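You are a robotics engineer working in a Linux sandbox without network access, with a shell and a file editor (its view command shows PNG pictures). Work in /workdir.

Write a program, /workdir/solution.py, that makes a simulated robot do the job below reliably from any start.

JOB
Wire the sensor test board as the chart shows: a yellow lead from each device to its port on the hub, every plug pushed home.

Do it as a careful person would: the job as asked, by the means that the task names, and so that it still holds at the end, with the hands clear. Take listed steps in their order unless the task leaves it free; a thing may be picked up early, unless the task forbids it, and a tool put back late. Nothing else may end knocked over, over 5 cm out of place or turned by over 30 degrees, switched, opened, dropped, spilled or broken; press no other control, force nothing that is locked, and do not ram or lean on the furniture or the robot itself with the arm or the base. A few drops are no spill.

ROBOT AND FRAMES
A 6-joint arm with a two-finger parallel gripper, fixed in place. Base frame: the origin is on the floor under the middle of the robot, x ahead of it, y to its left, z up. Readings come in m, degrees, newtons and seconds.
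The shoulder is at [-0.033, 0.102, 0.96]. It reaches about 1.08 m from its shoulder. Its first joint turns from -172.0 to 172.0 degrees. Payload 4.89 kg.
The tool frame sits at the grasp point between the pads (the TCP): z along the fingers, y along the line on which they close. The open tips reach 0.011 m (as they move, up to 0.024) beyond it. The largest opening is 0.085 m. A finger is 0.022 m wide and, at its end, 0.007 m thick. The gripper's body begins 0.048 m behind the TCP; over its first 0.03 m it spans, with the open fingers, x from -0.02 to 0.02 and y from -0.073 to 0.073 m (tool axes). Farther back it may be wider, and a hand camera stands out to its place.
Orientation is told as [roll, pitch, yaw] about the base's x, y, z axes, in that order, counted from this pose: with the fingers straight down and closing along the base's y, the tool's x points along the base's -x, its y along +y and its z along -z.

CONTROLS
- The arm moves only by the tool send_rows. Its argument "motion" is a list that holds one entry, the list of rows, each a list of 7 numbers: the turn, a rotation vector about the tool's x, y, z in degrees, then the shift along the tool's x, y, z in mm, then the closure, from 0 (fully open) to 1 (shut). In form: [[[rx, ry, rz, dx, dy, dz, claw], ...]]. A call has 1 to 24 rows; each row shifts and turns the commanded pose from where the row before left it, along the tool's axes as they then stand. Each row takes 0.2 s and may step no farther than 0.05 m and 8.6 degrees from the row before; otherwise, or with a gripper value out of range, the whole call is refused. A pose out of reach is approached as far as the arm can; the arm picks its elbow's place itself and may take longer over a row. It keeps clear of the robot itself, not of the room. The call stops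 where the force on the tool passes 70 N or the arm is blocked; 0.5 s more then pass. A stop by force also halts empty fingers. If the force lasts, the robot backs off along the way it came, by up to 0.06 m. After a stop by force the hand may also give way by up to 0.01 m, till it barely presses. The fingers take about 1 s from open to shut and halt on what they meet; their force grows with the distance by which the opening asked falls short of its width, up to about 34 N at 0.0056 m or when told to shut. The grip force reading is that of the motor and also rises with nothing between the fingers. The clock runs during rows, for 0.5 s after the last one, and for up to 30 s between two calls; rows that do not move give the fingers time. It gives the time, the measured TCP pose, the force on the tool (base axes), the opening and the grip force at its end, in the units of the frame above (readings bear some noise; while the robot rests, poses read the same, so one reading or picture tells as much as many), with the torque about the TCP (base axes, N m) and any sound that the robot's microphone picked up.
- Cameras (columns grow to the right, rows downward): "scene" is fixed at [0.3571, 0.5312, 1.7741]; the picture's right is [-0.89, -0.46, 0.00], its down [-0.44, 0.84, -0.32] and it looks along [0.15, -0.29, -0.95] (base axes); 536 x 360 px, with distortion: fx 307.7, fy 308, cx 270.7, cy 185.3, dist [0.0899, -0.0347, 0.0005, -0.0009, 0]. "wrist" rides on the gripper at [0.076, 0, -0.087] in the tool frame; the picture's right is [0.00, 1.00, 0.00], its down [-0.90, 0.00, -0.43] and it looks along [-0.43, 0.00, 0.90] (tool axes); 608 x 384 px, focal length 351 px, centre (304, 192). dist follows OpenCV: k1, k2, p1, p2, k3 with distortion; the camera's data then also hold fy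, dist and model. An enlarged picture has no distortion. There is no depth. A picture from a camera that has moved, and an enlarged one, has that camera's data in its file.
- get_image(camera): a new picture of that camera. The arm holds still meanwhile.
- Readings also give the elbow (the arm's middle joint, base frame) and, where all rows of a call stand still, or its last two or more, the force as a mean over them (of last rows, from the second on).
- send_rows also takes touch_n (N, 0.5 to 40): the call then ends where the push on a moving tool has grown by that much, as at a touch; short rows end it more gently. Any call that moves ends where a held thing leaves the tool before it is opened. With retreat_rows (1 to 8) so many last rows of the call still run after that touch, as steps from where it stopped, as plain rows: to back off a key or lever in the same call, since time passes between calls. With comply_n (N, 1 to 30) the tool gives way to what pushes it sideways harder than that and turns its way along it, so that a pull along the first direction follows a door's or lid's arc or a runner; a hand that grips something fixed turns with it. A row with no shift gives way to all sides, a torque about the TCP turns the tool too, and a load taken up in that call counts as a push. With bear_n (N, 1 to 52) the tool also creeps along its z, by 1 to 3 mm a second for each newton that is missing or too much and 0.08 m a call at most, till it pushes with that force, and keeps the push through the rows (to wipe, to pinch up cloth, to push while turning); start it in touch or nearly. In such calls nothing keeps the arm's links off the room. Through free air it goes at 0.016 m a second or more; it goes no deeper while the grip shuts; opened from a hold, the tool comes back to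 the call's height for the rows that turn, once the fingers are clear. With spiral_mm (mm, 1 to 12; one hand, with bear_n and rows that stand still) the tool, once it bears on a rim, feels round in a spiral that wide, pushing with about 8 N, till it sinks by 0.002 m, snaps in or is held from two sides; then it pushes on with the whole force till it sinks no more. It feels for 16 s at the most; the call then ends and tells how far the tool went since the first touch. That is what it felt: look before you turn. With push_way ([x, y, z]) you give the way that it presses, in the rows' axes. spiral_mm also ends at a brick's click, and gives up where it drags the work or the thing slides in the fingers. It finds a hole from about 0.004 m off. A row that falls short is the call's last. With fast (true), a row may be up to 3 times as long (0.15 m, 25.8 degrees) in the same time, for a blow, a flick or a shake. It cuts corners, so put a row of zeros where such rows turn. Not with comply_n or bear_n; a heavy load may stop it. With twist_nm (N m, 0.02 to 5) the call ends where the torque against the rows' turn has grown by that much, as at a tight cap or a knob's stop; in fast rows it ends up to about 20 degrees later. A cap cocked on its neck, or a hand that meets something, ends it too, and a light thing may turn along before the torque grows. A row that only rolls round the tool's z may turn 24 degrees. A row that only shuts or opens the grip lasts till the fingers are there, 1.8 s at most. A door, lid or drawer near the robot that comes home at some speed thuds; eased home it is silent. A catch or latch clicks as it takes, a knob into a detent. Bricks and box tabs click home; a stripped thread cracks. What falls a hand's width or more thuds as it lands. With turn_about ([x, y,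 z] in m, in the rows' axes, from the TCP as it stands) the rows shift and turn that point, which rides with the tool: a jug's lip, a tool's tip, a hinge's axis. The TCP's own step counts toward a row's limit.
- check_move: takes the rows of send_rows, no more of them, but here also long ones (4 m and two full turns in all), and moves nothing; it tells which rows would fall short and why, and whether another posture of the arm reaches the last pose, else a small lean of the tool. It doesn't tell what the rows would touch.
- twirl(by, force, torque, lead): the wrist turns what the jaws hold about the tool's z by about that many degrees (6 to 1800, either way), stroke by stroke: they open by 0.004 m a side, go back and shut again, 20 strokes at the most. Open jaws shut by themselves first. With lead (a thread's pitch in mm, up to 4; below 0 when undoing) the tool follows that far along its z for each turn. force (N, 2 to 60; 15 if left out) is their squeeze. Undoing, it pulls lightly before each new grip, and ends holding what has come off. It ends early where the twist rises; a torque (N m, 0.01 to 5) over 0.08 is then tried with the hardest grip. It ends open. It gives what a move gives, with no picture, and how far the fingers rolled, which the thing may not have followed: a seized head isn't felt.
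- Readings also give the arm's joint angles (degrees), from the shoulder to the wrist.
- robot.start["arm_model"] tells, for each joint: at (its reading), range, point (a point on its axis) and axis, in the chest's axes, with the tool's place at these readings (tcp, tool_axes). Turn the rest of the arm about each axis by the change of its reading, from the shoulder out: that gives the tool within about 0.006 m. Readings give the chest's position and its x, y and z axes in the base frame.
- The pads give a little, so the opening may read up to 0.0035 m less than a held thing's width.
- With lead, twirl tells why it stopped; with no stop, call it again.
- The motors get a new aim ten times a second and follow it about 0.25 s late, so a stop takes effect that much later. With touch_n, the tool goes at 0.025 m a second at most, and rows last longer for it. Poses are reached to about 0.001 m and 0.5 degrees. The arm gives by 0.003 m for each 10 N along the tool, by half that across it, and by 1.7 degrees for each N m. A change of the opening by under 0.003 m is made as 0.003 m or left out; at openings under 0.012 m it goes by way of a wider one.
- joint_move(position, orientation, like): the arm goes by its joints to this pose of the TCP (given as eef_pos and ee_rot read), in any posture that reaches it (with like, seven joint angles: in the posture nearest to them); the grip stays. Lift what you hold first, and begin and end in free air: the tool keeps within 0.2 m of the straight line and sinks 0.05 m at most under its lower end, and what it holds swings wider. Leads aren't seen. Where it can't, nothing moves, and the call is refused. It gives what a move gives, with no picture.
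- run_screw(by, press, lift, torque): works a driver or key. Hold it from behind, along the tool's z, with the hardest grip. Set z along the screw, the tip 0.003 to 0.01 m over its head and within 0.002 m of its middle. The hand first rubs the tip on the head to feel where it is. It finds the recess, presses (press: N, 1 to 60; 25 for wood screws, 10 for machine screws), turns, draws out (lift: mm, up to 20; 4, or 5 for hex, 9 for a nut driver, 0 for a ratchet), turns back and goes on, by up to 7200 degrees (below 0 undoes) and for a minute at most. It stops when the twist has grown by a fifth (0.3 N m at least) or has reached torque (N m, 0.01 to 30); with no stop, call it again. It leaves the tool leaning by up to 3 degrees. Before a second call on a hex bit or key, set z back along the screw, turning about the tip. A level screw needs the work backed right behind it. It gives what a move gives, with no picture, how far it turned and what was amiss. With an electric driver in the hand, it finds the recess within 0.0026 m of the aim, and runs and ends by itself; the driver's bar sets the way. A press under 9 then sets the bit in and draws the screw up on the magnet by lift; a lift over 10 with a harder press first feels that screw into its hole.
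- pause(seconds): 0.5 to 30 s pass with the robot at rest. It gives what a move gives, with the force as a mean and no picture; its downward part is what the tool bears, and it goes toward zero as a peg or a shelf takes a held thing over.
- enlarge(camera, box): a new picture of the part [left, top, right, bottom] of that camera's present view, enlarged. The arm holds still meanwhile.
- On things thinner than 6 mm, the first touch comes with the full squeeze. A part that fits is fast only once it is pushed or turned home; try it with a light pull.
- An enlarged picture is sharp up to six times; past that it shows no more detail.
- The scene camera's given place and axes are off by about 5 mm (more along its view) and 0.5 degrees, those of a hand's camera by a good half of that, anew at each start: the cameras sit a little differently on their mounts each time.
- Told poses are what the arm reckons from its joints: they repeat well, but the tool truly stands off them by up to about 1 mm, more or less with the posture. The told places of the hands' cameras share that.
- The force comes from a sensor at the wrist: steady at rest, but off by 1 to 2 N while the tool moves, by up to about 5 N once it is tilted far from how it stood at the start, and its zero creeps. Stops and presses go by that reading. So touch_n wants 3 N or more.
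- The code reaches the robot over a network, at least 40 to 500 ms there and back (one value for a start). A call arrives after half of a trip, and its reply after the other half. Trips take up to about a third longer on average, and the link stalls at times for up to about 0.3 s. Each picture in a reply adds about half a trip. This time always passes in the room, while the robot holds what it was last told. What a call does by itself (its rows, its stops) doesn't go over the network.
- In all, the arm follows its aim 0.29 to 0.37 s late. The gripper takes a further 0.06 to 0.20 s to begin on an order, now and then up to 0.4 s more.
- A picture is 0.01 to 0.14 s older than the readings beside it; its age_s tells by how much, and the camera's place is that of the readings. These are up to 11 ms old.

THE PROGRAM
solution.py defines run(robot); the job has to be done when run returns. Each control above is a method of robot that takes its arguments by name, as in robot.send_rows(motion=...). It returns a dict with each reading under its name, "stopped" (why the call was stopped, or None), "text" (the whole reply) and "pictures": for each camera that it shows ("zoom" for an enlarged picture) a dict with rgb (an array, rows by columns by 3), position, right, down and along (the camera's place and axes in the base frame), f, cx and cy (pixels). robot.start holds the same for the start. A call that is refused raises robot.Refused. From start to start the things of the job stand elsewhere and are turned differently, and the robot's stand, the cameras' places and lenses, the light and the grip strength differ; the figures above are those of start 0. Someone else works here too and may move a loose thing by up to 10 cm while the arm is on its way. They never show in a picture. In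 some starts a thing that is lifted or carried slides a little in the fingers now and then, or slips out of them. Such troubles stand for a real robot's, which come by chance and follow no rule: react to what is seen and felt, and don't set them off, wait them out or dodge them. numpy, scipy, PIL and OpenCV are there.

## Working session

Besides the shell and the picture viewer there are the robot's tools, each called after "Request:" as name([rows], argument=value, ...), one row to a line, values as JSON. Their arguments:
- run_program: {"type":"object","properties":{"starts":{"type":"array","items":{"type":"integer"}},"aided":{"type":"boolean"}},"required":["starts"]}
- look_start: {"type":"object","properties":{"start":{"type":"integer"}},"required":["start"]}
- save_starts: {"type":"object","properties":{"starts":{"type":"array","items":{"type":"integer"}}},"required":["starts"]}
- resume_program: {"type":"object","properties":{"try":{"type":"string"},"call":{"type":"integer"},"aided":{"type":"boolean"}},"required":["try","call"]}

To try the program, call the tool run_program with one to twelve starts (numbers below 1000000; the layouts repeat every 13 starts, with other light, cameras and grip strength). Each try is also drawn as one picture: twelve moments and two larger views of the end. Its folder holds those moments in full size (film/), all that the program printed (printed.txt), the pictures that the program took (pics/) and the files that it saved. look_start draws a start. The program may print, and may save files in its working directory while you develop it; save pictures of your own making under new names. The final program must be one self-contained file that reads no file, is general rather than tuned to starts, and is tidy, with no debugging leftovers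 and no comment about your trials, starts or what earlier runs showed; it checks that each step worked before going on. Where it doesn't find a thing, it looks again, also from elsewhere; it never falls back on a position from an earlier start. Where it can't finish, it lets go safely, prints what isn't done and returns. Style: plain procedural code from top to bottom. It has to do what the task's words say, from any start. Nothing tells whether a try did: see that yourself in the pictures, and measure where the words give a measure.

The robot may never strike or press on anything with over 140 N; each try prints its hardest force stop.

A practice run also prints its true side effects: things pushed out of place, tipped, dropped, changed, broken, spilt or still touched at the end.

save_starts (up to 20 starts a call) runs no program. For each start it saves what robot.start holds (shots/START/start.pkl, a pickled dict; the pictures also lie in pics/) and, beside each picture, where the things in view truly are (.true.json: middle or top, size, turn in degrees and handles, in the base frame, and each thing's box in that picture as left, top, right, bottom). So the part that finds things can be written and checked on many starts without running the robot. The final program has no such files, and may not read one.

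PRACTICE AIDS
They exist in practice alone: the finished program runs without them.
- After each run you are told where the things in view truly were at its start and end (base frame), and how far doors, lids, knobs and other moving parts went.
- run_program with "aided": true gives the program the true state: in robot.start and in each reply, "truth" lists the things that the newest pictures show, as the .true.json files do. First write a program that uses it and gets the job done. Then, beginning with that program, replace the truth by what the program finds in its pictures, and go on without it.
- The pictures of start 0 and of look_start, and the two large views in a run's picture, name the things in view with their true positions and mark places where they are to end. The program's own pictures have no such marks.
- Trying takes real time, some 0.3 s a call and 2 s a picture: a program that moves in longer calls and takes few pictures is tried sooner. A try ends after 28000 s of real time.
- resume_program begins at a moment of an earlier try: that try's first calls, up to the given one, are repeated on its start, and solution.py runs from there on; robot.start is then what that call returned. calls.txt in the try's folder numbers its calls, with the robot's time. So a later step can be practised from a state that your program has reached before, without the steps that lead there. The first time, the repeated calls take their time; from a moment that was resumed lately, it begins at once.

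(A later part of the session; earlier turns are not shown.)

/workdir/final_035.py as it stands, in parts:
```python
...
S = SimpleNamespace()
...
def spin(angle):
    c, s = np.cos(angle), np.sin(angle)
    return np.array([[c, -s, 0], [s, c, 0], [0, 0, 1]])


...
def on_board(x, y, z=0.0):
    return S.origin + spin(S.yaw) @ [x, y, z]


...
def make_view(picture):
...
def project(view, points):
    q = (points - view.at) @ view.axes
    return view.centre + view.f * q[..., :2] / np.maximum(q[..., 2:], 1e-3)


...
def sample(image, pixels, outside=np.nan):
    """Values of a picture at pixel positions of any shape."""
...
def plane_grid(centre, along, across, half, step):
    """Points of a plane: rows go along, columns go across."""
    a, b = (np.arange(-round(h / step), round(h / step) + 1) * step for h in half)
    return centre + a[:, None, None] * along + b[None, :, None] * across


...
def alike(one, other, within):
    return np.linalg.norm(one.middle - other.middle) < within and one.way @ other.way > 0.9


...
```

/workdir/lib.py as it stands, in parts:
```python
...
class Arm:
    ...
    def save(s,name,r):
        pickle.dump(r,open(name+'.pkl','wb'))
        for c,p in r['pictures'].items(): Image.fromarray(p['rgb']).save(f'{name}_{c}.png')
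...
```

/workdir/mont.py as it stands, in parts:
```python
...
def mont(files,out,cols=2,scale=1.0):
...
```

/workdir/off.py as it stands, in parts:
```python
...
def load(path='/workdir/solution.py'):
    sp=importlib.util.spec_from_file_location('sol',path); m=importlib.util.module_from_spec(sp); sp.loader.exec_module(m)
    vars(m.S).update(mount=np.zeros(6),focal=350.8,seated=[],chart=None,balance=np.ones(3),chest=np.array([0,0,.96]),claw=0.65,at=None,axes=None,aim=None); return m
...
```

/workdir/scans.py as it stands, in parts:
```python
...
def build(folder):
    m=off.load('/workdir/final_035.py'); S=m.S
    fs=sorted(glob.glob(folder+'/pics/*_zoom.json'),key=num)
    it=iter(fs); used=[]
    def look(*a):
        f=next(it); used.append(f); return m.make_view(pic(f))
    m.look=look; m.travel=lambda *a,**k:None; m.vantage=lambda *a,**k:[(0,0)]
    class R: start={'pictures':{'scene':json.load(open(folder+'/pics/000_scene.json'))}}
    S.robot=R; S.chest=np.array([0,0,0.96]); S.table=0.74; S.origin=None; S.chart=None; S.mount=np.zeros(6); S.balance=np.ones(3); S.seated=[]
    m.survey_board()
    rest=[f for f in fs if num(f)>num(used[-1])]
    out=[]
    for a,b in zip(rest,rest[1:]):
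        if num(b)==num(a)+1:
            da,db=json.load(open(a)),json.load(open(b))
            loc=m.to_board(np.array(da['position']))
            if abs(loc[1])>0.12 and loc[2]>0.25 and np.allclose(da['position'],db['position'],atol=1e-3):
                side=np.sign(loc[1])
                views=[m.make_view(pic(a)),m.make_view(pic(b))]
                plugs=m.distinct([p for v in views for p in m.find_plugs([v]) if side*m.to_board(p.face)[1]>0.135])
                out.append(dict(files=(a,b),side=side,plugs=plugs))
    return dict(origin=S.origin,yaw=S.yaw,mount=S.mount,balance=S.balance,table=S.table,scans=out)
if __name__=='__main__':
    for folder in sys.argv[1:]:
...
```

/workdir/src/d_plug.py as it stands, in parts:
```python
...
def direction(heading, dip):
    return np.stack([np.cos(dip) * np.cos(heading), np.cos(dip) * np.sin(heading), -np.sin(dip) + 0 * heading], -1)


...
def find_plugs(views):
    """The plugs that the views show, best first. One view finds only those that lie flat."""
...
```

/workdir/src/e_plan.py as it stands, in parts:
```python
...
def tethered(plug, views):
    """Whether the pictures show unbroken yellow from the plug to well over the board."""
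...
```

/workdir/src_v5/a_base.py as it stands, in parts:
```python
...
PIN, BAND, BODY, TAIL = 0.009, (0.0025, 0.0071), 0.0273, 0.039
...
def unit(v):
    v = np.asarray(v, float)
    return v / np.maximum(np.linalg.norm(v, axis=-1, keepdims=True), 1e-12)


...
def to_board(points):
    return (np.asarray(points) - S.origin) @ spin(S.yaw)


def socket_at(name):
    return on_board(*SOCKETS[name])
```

```bash
cd /workdir && ls -d runs/035_* runs/041_* runs/043_* runs/044_* runs/034_* | grep -v 7003 | xargs -P2 -n4 python3 scans.py > scans.log 2>&1; cut -c1-260 scans.log
```

```text
runs/034_start401 [0.553 0.211 0.778] [(27, -1, 6), (32, 1, 8), (70, 1, 7), (112, -1, 6), (147, -1, 5), (184, 1, 6), (216, 1, 5), (253, -1, 4), (297, -1, 3), (334, -1, 2), (382, -1, 1), (415, 1, 4), (486, 1, 3), (521, 1, 2), (581, 1, 1)]
runs/034_start405 [0.606 0.311 0.778] [(26, -1, 6), (31, 1, 8), (68, 1, 7), (110, -1, 6), (144, -1, 5), (181, 1, 6), (213, 1, 5), (269, -1, 4), (313, -1, 3), (348, -1, 2), (391, -1, 1), (425, 1, 4), (468, 1, 3), (502, 1, 2), (562, 1, 1)]
runs/034_start402 [0.554 0.309 0.778] [(27, -1, 6), (32, 1, 8), (70, 1, 7), (113, -1, 6), (146, -1, 5), (183, 1, 6), (215, 1, 5), (253, -1, 4), (332, -1, 2), (381, -1, 1), (415, 1, 4), (458, 1, 3), (497, 1, 2), (557, 1, 1)]
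runs/034_start406 [0.655 0.211 0.778] [(26, -1, 6), (31, 1, 8), (69, 1, 7), (110, -1, 6), (144, -1, 5), (181, 1, 6), (213, 1, 5), (251, -1, 4), (295, -1, 3), (330, -1, 2), (373, -1, 1), (397, -1, 1), (422, -1, 1), (454, 1, 4), (501, 1, 3), (535, 1, 2), (600, 1
runs/034_start403 [0.555 0.21  0.778] [(26, -1, 6), (31, 1, 8), (69, 1, 7), (111, -1, 6), (145, -1, 5), (182, 1, 6), (228, 1, 5), (265, -1, 4), (309, -1, 3), (344, -1, 2), (387, -1, 1), (421, 1, 4), (464, 1, 3), (498, 1, 2), (558, 1, 1)]
runs/034_start407 [0.505 0.31  0.779] [(27, -1, 6), (32, 1, 8), (72, 1, 7), (114, -1, 6), (148, -1, 5), (186, 1, 6), (218, 1, 5), (255, -1, 4), (299, -1, 3), (336, -1, 2), (379, -1, 1), (413, 1, 4), (473, 1, 3), (508, 1, 2), (572, 1, 1)]
runs/034_start404 [0.705 0.209 0.779] [(26, -1, 6), (31, 1, 8), (69, 1, 7), (112, -1, 6), (146, -1, 5), (183, 1, 6), (215, 1, 5), (253, -1, 4), (297, -1, 3), (332, -1, 2), (375, -1, 1), (409, 1, 4), (470, 1, 3), (504, 1, 2), (564, 1, 1)]
runs/034_start408 [0.605 0.259 0.779] [(26, -1, 6), (31, 1, 8), (69, 1, 7), (111, -1, 6), (145, -1, 5), (183, 1, 6), (218, 1, 5), (255, -1, 4), (303, -1, 3), (339, -1, 2), (386, -1, 1), (539, 1, 4), (606, 1, 3), (640, 1, 2), (683, 1, 1)]
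runs/035_start501 [0.505 0.308 0.779] [(26, -1, 6), (31, 1, 8), (68, 1, 7), (131, -1, 6), (164, -1, 5), (198, 1, 6), (230, 1, 5), (262, -1, 4), (306, -1, 3), (339, -1, 2), (383, -1, 1), (414, 1, 4), (475, 1, 3), (507, 1, 2), (567, 1, 1)]
runs/035_start505 [0.556 0.21  0.778] [(26, -1, 6), (31, 1, 8), (69, 1, 7), (108, -1, 6), (142, -1, 5), (178, 1, 6), (210, 1, 5), (245, -1, 4), (290, -1, 3), (324, -1, 2), (370, -1, 1), (401, 1, 4), (492, 1, 3), (525, 1, 2), (585, 1, 1)]
runs/035_start502 [0.505 0.16  0.779] [(26, -1, 6), (31, 1, 8), (68, 1, 7), (108, -1, 6), (142, -1, 5), (207, 1, 6), (239, 1, 5), (274, -1, 4), (318, -1, 3), (352, -1, 2), (395, -1, 1), (444, 1, 4), (511, 1, 3), (543, 1, 2), (592, 1, 1)]
runs/035_start506 [0.556 0.311 0.778] [(26, -1, 6), (31, 1, 8), (69, 1, 7), (108, -1, 6), (142, -1, 5), (177, 1, 6), (209, 1, 5), (244, -1, 4), (289, -1, 3), (322, -1, 2), (365, -1, 1), (397, 1, 4), (444, 1, 3), (476, 1, 2), (537, 1, 1)]
runs/035_start507 [0.554 0.21  0.778] [(26, -1, 6), (31, 1, 8), (69, 1, 7), (109, -1, 6), (143, -1, 5), (178, 1, 6), (210, 1, 5), (245, -1, 4), (289, -1, 3), (323, -1, 2), (366, -1, 1), (398, 1, 4), (441, 1, 3), (477, 1, 2), (538, 1, 1)]
runs/035_start503 [0.555 0.26  0.778] [(26, -1, 6), (31, 1, 8), (69, 1, 7), (129, -1, 6), (162, -1, 5), (258, -1, 5), (296, 1, 6), (368, 1, 4), (388, 1, 4), (408, 1, 4), (500, 1, 5), (533, -1, 4), (580, -1, 3), (613, -1, 2), (659, -1, 1), (690, 1, 4), (761, 1,
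runs/035_start508 [0.706 0.211 0.778] [(26, -1, 6), (31, 1, 8), (68, 1, 7), (108, -1, 6), (142, -1, 5), (178, 1, 6), (210, 1, 5), (245, -1, 4), (289, -1, 3), (323, -1, 2), (367, -1, 1), (386, -1, 1), (417, 1, 4), (482, 1, 2), (514, 1, 2), (580, 1, 1)]
runs/035_start504 [0.605 0.261 0.778] [(27, -1, 6), (32, 1, 7), (70, 1, 6), (110, -1, 6), (144, -1, 5), (179, 1, 5), (219, 1, 4), (273, -1, 4), (517, -1, 4), (741, -1, 2), (802, -1, 2), (849, -1, 1), (880, 1, 3), (926, 1, 3), (958, 1, 2), (1021, 1, 1)]
runs/035_start509 [0.605 0.309 0.778] [(26, -1, 6), (31, 1, 8), (68, 1, 7), (108, -1, 6), (142, -1, 5), (177, 1, 6), (209, 1, 5), (244, -1, 4), (288, -1, 3), (321, -1, 2), (365, -1, 1), (397, 1, 4), (440, 1, 3), (472, 1, 2), (532, 1, 1)]
runs/035_start510 [0.655 0.209 0.778] [(27, -1, 6), (32, 1, 8), (71, 1, 7), (111, -1, 6), (180, 1, 6), (212, 1, 5), (247, -1, 4), (292, -1, 3), (325, -1, 2), (368, -1, 1), (400, 1, 4), (443, 1, 3), (475, 1, 2), (536, 1, 1)]
runs/041_start513 [0.554 0.21  0.778] [(27, -1, 6), (32, 1, 8), (70, 1, 7), (110, -1, 6), (143, -1, 5), (178, 1, 6), (210, 1, 5), (246, -1, 4), (290, -1, 3), (323, -1, 2), (366, -1, 1), (398, 1, 4), (464, 1, 3), (496, 1, 2), (556, 1, 1)]
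runs/035_start511 [0.506 0.308 0.778] [(26, -1, 6), (31, 1, 8), (69, 1, 7), (110, -1, 6), (144, -1, 5), (179, 1, 6), (211, 1, 5), (247, -1, 4), (291, -1, 3), (328, -1, 2), (371, -1, 1), (403, 1, 4), (468, 1, 3), (500, 1, 2), (596, 1, 1)]
runs/041_start7001 [0.506 0.311 0.778] [(26, -1, 6), (31, 1, 8), (69, 1, 7), (128, 1, 7), (184, -1, 6), (221, -1, 5), (254, 1, 6), (290, 1, 5), (322, -1, 4), (369, -1, 3), (402, -1, 2), (449, -1, 1), (480, 1, 4), (546, 1, 3), (578, 1, 2), (641, 1, 1)]
runs/041_start7002 [0.505 0.159 0.778] [(26, -1, 6), (31, 1, 8), (69, 1, 7), (108, -1, 6), (142, -1, 5), (177, 1, 6), (209, 1, 5), (244, -1, 4), (289, -1, 3), (322, -1, 2), (365, -1, 1), (397, 1, 4), (440, 1, 3), (472, 1, 2), (515, 1, 1)]
runs/035_start512 [0.606 0.261 0.778] [(26, -1, 6), (31, 1, 8), (69, 1, 6), (143, -1, 6), (175, -1, 5), (210, 1, 6), (241, 1, 5), (276, -1, 4), (324, -1, 3), (358, -1, 2), (401, -1, 1), (435, 1, 4), (477, 1, 3), (510, 1, 2), (552, 1, 1)]
runs/041_start7004 [0.604 0.261 0.778] [(27, -1, 6), (32, 1, 7), (72, 1, 6), (112, -1, 6), (181, 1, 5), (238, 1, 4), (272, -1, 4), (316, -1, 3), (349, -1, 2), (392, -1, 1), (423, 1, 3), (467, 1, 3), (533, 1, 2), (593, 1, 1)]
runs/041_start7005 [0.554 0.21  0.778] [(26, -1, 6), (31, 1, 8), (68, 1, 7), (108, -1, 6), (142, -1, 5), (178, 1, 6), (210, 1, 5), (245, -1, 4), (289, -1, 3), (323, -1, 2), (367, -1, 1), (398, 1, 4), (483, 1, 3), (515, 1, 2), (575, 1, 1)]
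runs/041_start7009 [0.604 0.309 0.778] [(26, -1, 6), (31, 1, 8), (69, 1, 7), (109, -1, 6), (143, -1, 5), (178, 1, 6), (210, 1, 5), (245, -1, 4), (290, -1, 3), (323, -1, 2), (366, -1, 1), (439, -1, 1), (470, 1, 4), (517, 1, 3), (549, 1, 2), (614, 1, 1)]
runs/041_start7006 [0.554 0.31  0.778] [(26, -1, 6), (31, 1, 8), (69, 1, 7), (109, -1, 6), (143, -1, 5), (179, 1, 6), (211, 1, 5), (246, -1, 4), (290, -1, 3), (327, -1, 2), (371, -1, 1), (402, 1, 4), (445, 1, 3), (478, 1, 2), (538, 1, 1)]
runs/041_start7010 [0.654 0.211 0.778] [(27, -1, 6), (32, 1, 8), (70, 1, 7), (110, -1, 6), (144, -1, 5), (180, 1, 6), (212, 1, 5), (247, -1, 4), (291, -1, 3), (324, -1, 2), (368, -1, 1), (399, 1, 4), (442, 1, 3), (475, 1, 2), (535, 1, 1)]
runs/041_start7007 [0.555 0.21  0.778] [(26, -1, 6), (31, 1, 8), (69, 1, 7), (109, -1, 6), (143, -1, 5), (178, 1, 6), (211, 1, 5), (246, -1, 4), (290, -1, 3), (323, -1, 2), (367, -1, 1), (399, 1, 4), (429, 1, 4), (454, 1, 4), (517, 1, 3), (551, 1, 2), (616, 1,
runs/041_start7011 [0.505 0.311 0.778] [(27, -1, 6), (32, 1, 8), (70, 1, 6), (166, 1, 7), (201, -1, 6), (237, -1, 5), (270, 1, 6), (306, 1, 5), (340, -1, 4), (387, -1, 3), (419, -1, 2), (467, -1, 1), (485, -1, 1), (505, -1, 1), (535, 1, 4), (600, 1, 3), (632, 
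runs/043_start1 [0.704 0.209 0.779] [(26, -1, 6), (63, -1, 5)]
runs/043_start5 [0.605 0.262 0.778] [(27, -1, 6), (65, -1, 5)]
runs/041_start7008 [0.706 0.21  0.778] [(26, -1, 6), (31, 1, 8), (68, 1, 7), (107, -1, 6), (140, -1, 5), (176, 1, 6), (208, 1, 5), (243, -1, 4), (287, -1, 3), (320, -1, 2), (363, -1, 1), (382, -1, 1), (414, 1, 4), (479, 1, 3), (511, 1, 2), (577, 1, 1)]
runs/044_start1 [0.705 0.209 0.778] [(26, -1, 6), (63, -1, 5)]
runs/044_start5 [0.605 0.261 0.778] [(27, -1, 6), (65, -1, 5)]
runs/043_start6 [0.556 0.209 0.779] [(26, -1, 6), (31, 1, 8), (69, 1, 7)]
runs/043_start7 [0.504 0.311 0.778] [(26, -1, 6), (31, 1, 8), (90, 1, 7)]
runs/044_start6 [0.556 0.209 0.778] [(26, -1, 6), (31, 1, 8), (69, 1, 6)]
runs/043_start9 [0.554 0.261 0.779] [(27, -1, 6), (32, 1, 8), (91, 1, 7)]
runs/044_start9 [0.554 0.261 0.779] [(27, -1, 6), (32, 1, 8), (70, 1, 7)]
runs/044_start7 [0.504 0.311 0.778] [(26, -1, 6), (31, 1, 8), (69, 1, 7)]
```

```bash
cd /workdir && cat > amb.py <<'EOF'
import sys,glob,pickle,numpy as np,cv2,off,scans
from PIL import Image
m=off.load('/workdir/final_035.py'); S=m.S
def setup(d): S.origin,S.yaw,S.mount,S.balance,S.table=d['origin'],d['yaw'],d['mount'],d['balance'],d['table']
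def rect(views,side,step=0.001):
    grid=m.plane_grid(m.on_board(0.03,side*0.2,m.RADIUS-m.SOCKET_HEIGHT),-m.spin(S.yaw)[:,0],-m.spin(S.yaw)[:,1],(0.27,0.25),step)
    a,b=[m.sample(v.rgb,m.project(v,grid)) for v in views]
    im=np.nan_to_num(np.where(np.isnan(a),b,a)).astype(np.uint8).copy()
    def px(p):
        p=np.asarray(p); v=views[0]
        q=v.at+(p-v.at)*((grid[0,0,2]-v.at[2])/(p[...,2:]-v.at[2]))
        l=(q-grid[0,0])@m.spin(S.yaw); return np.stack([-l[...,1],-l[...,0]],-1)/step
    return im,px
def cases():
    out=[]
    for f in sorted(glob.glob('scans/*.pkl')):
        d=pickle.load(open(f,'rb')); setup(d); rest=[]; seen=set()
        for s in d['scans']:
            new=[p for p in s['plugs'] if not any(m.alike(p,q,0.008) for q in rest)]
            out.append((f,d,s,new,s['side'] not in seen)); seen.add(s['side']); rest+=s['plugs']
    return out
if __name__=='__main__':
    ims=[]
    cs=cases()
    for f,d,s,new,first in cs:
        if first or len(new)<2: continue
        setup(d); views=[m.make_view(scans.pic(x)) for x in s['files']]
        im,px=rect(views,s['side'])
        for p in s['plugs']: cv2.circle(im,tuple(px(p.middle).astype(int).tolist()),3,(255,0,0) if any(p is q for q in new) else (0,0,255),-1)
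        cv2.putText(im,f[6:-4]+' '+str(scans.num(s['files'][0])),(5,15),0,0.5,(255,0,255),1)
        ims.append(im)
    print(len(ims),'of',len(cs))
    for k in range(0,len(ims),8):
        part=ims[k:k+8]; part+= [0*ims[0]]*(8-len(part))
        Image.fromarray(np.vstack([np.hstack(part[:4]),np.hstack(part[4:])])).save(f'v/amb{k//8}.png')
EOF
python3 amb.py
```

```text
22 of 531
```

View /workdir/v/amb0.png

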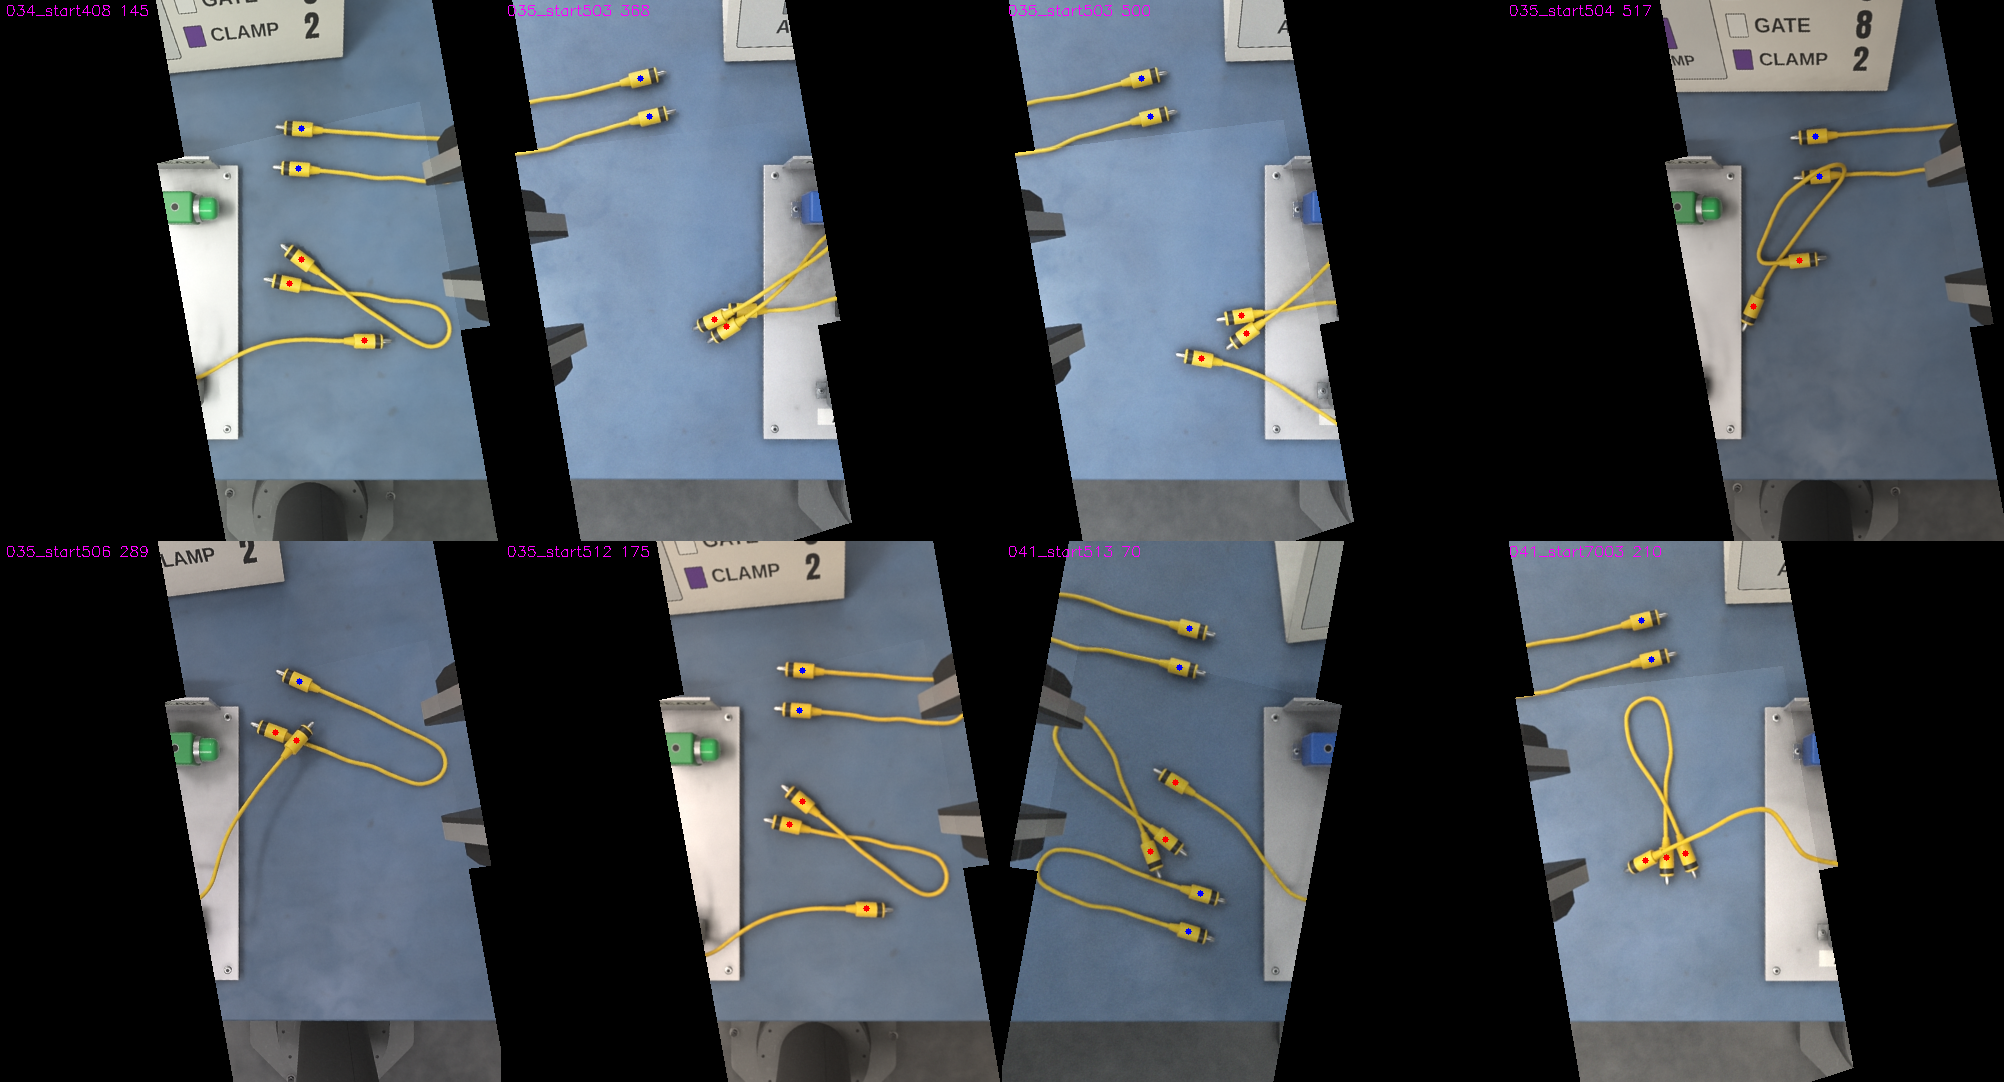

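View /workdir/v/amb1.png

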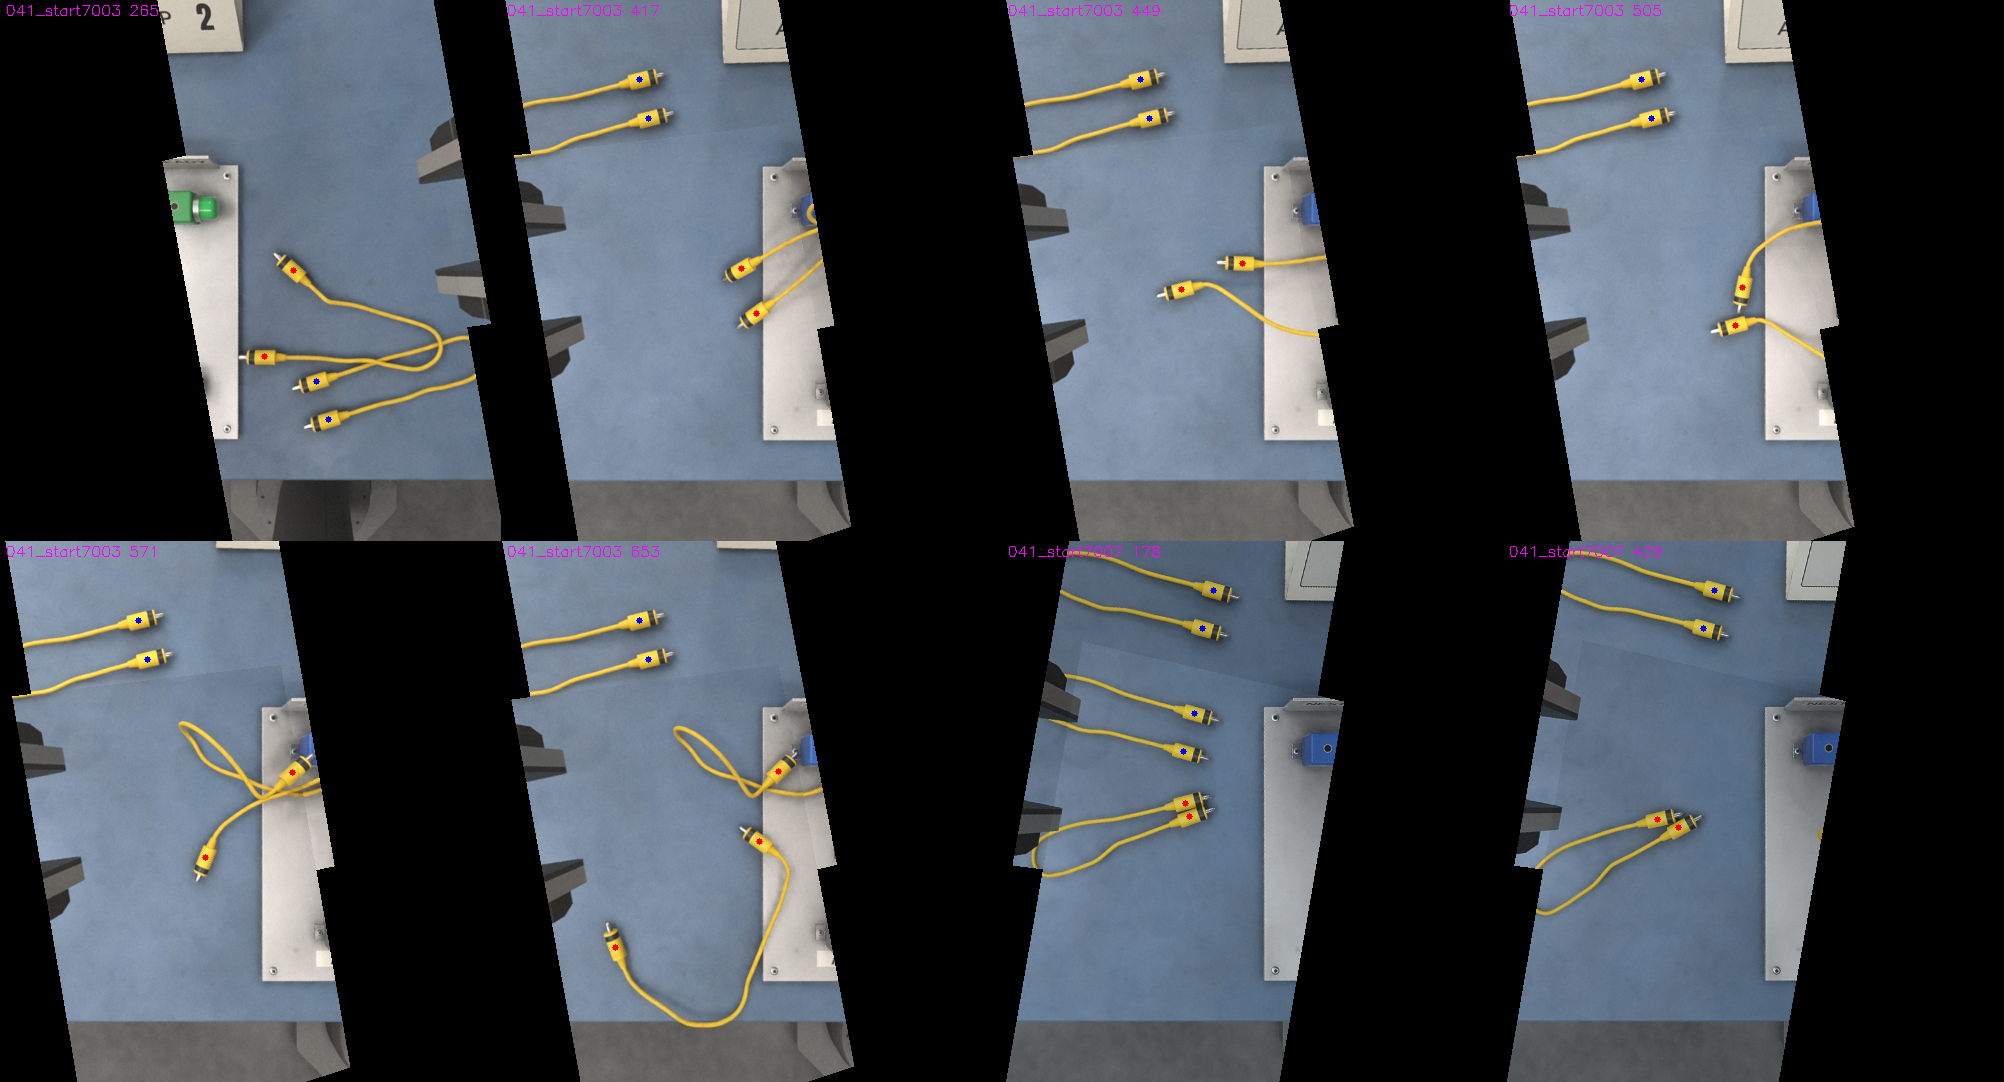

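View /workdir/v/amb2.png

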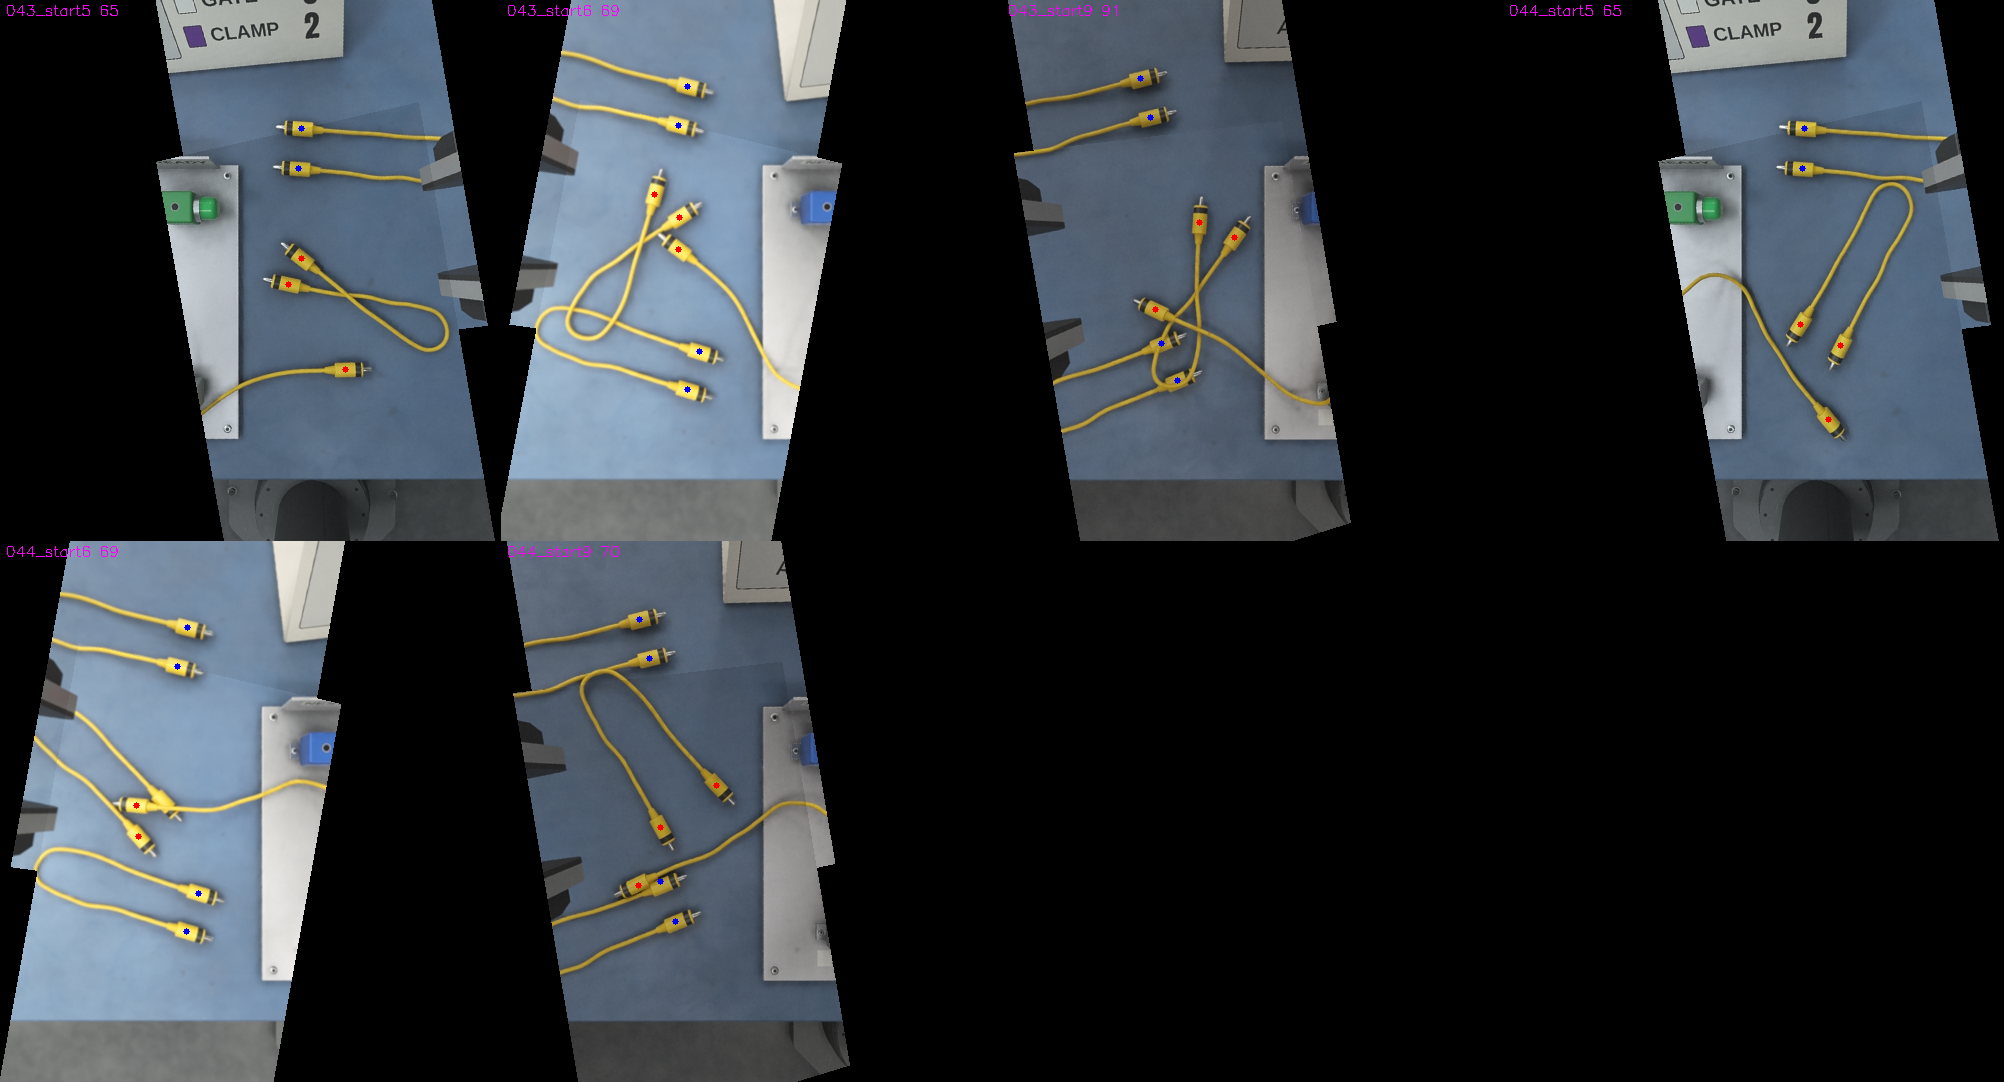

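```bash
cd /workdir && python3 - <<'EOF'
import glob,mont
fs=sorted(glob.glob('runs/041_start7003/pics/*_zoom.png'),key=lambda f:int(f.split('/')[-1].split('_')[0]))
fs=[f for f in fs if 211<int(f.split('/')[-1].split('_')[0])<262]
print(len(fs)); mont.mont(fs[:20],'v/m.png',5,0.6)
EOF
```

```text
12
```

View /workdir/v/m.png

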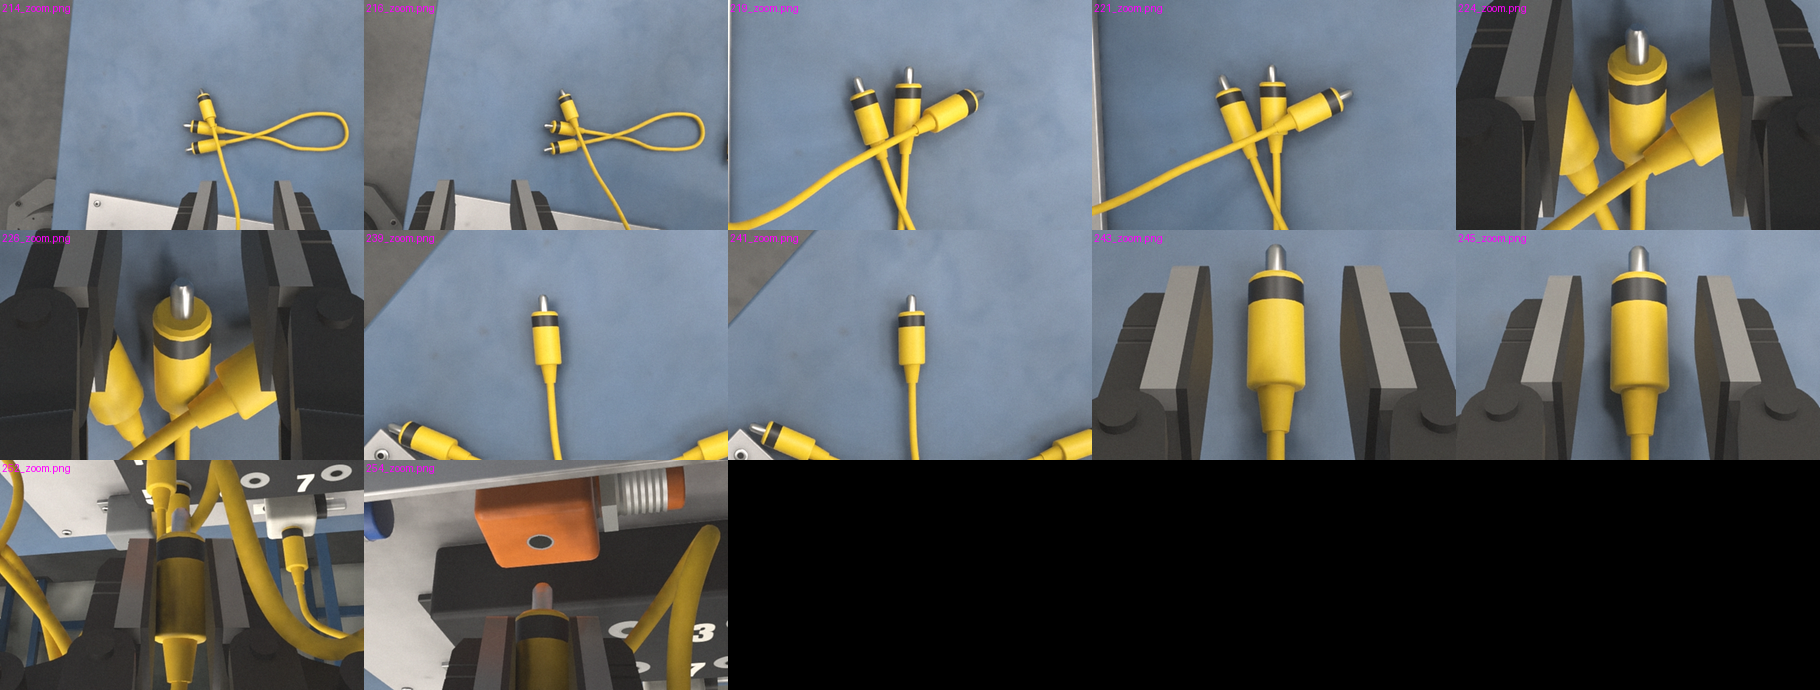

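```bash
cd /workdir && cat > t1.py <<'EOF'
import amb,scans,pickle,numpy as np
m=amb.m;S=m.S
d=pickle.load(open('scans/041_start7003.pkl','rb')); amb.setup(d)
P='runs/041_start7003/pics/%d_zoom.json'
V=lambda *k:[m.make_view(scans.pic(P%i)) for i in k]
sv=V(210,211)
for ks in ((214,216),(219,221)):
    for p in m.find_plugs(V(*ks)):
        out=(p.face-m.socket_at(5))*[1,1,0]
        print(ks,np.round(m.to_board(p.face),3),np.round(p.way,2),round(p.score,2),m.tethered(p,sv),round(1-m.unit(p.way*[1,1,0])@m.unit(out),2))
EOF
python3 t1.py
```

```text
(214, 216) [-0.028  0.262 -0.032] [-0.93 -0.36 -0.11] 0.85 True 1.33
(214, 216) [-0.033  0.286 -0.029] [-1.   -0.03 -0.06] 0.73 True 0.98
(219, 221) [-0.026  0.321 -0.03 ] [-0.44  0.85 -0.3 ] 0.94 True 0.11
(219, 221) [-0.028  0.261 -0.031] [-0.93 -0.36 -0.  ] 0.9 True 1.33
(219, 221) [-0.034  0.286 -0.028] [-1.   -0.03  0.07] 0.86 True 0.98
```

```bash
cd /workdir && cat > tr.py <<'EOF'
import amb,scans,pickle,numpy as np,cv2,sys,time
from PIL import Image
m=amb.m;S=m.S
from types import SimpleNamespace
globals().update({k:v for k,v in vars(m).items() if not k.startswith('__')})
def trace(plug,views,dbg=None):
    turns = np.radians(np.arange(-30, 31, 6))
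    ends, headings, costs = np.array([plug.face - TAIL * plug.way]), np.arctan2(-plug.way[1:2], -plug.way[:1]), np.zeros(1)
    for _ in range(60):
        headings = (headings[:, None] + turns).ravel()
        ends = np.repeat(ends, len(turns), axis=0) + 0.004 * direction(headings, 0)
        yellow = np.max([sample(view.yellow, project(view, ends), 0) for view in views], axis=0)
        costs = (costs[:, None] + turns ** 2).ravel() + 1 - yellow
        order = np.argsort(costs)
        cells = np.round(np.column_stack([ends[order, :2] / 0.001, headings[order] / 0.1]))
        order = order[np.sort(np.unique(cells, axis=0, return_index=True)[1])][:150]
        ends, headings, costs = ends[order], headings[order], costs[order]
        if dbg is not None: dbg.append((ends[0],costs[0]))
        if costs[0] > LIM:
            return False
        if np.all(np.abs(to_board(ends[0])[:2]) < (0.14, 0.16)):
            return True
    return False
LIM=8
if __name__=='__main__':
    ims=[];n=0;t0=time.time();cs=[]
    for f,d,s,new,first in amb.cases():
        amb.setup(d); views=[m.make_view(scans.pic(x)) for x in s['files']]
        res=[]
        for p in s['plugs']:
            dbg=[]; a=trace(p,views,dbg); b=m.tethered(p,views); res.append((p,a,b,dbg)); n+=1
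            if a: cs.append(dbg[-1][1])
        if any(a!=b for p,a,b,_ in res):
            im,px=amb.rect(views,s['side'])
            for p,a,b,dbg in res:
                col=(255,0,0) if a else (0,0,255)
                cv2.circle(im,tuple(px(p.middle).astype(int).tolist()),5 if a!=b else 2,col,-1)
                if a!=b or a: cv2.polylines(im,[px(np.array([e for e,c in dbg])).astype(np.int32)],False,col,1); cv2.putText(im,'%.1f'%dbg[-1][1],tuple((px(p.face)+[0,18]).astype(int).tolist()),0,0.4,(255,255,255),1)
            cv2.putText(im,f[6:-4]+' '+str(scans.num(s['files'][0])),(5,15),0,0.5,(255,0,255),1)
            ims.append(im[60:480])
    print(n,len(ims),time.time()-t0,len(cs),np.round(np.percentile(cs,[50,90,99,100]),1))
    for k in range(0,len(ims),12):
        part=ims[k:k+12]; part+= [0*ims[0]]*(12-len(part))
        Image.fromarray(np.vstack([np.hstack(part[j:j+4]) for j in (0,4,8)])).save(f'v/tr{k//12}.png')
EOF
sed -i 's/(5,15),0,0.5/(5,75),0,0.5/' tr.py; python3 tr.py
```

```text
2234 28 361.6271080970764 255 [0.  0.1 1.2 7.1]
```

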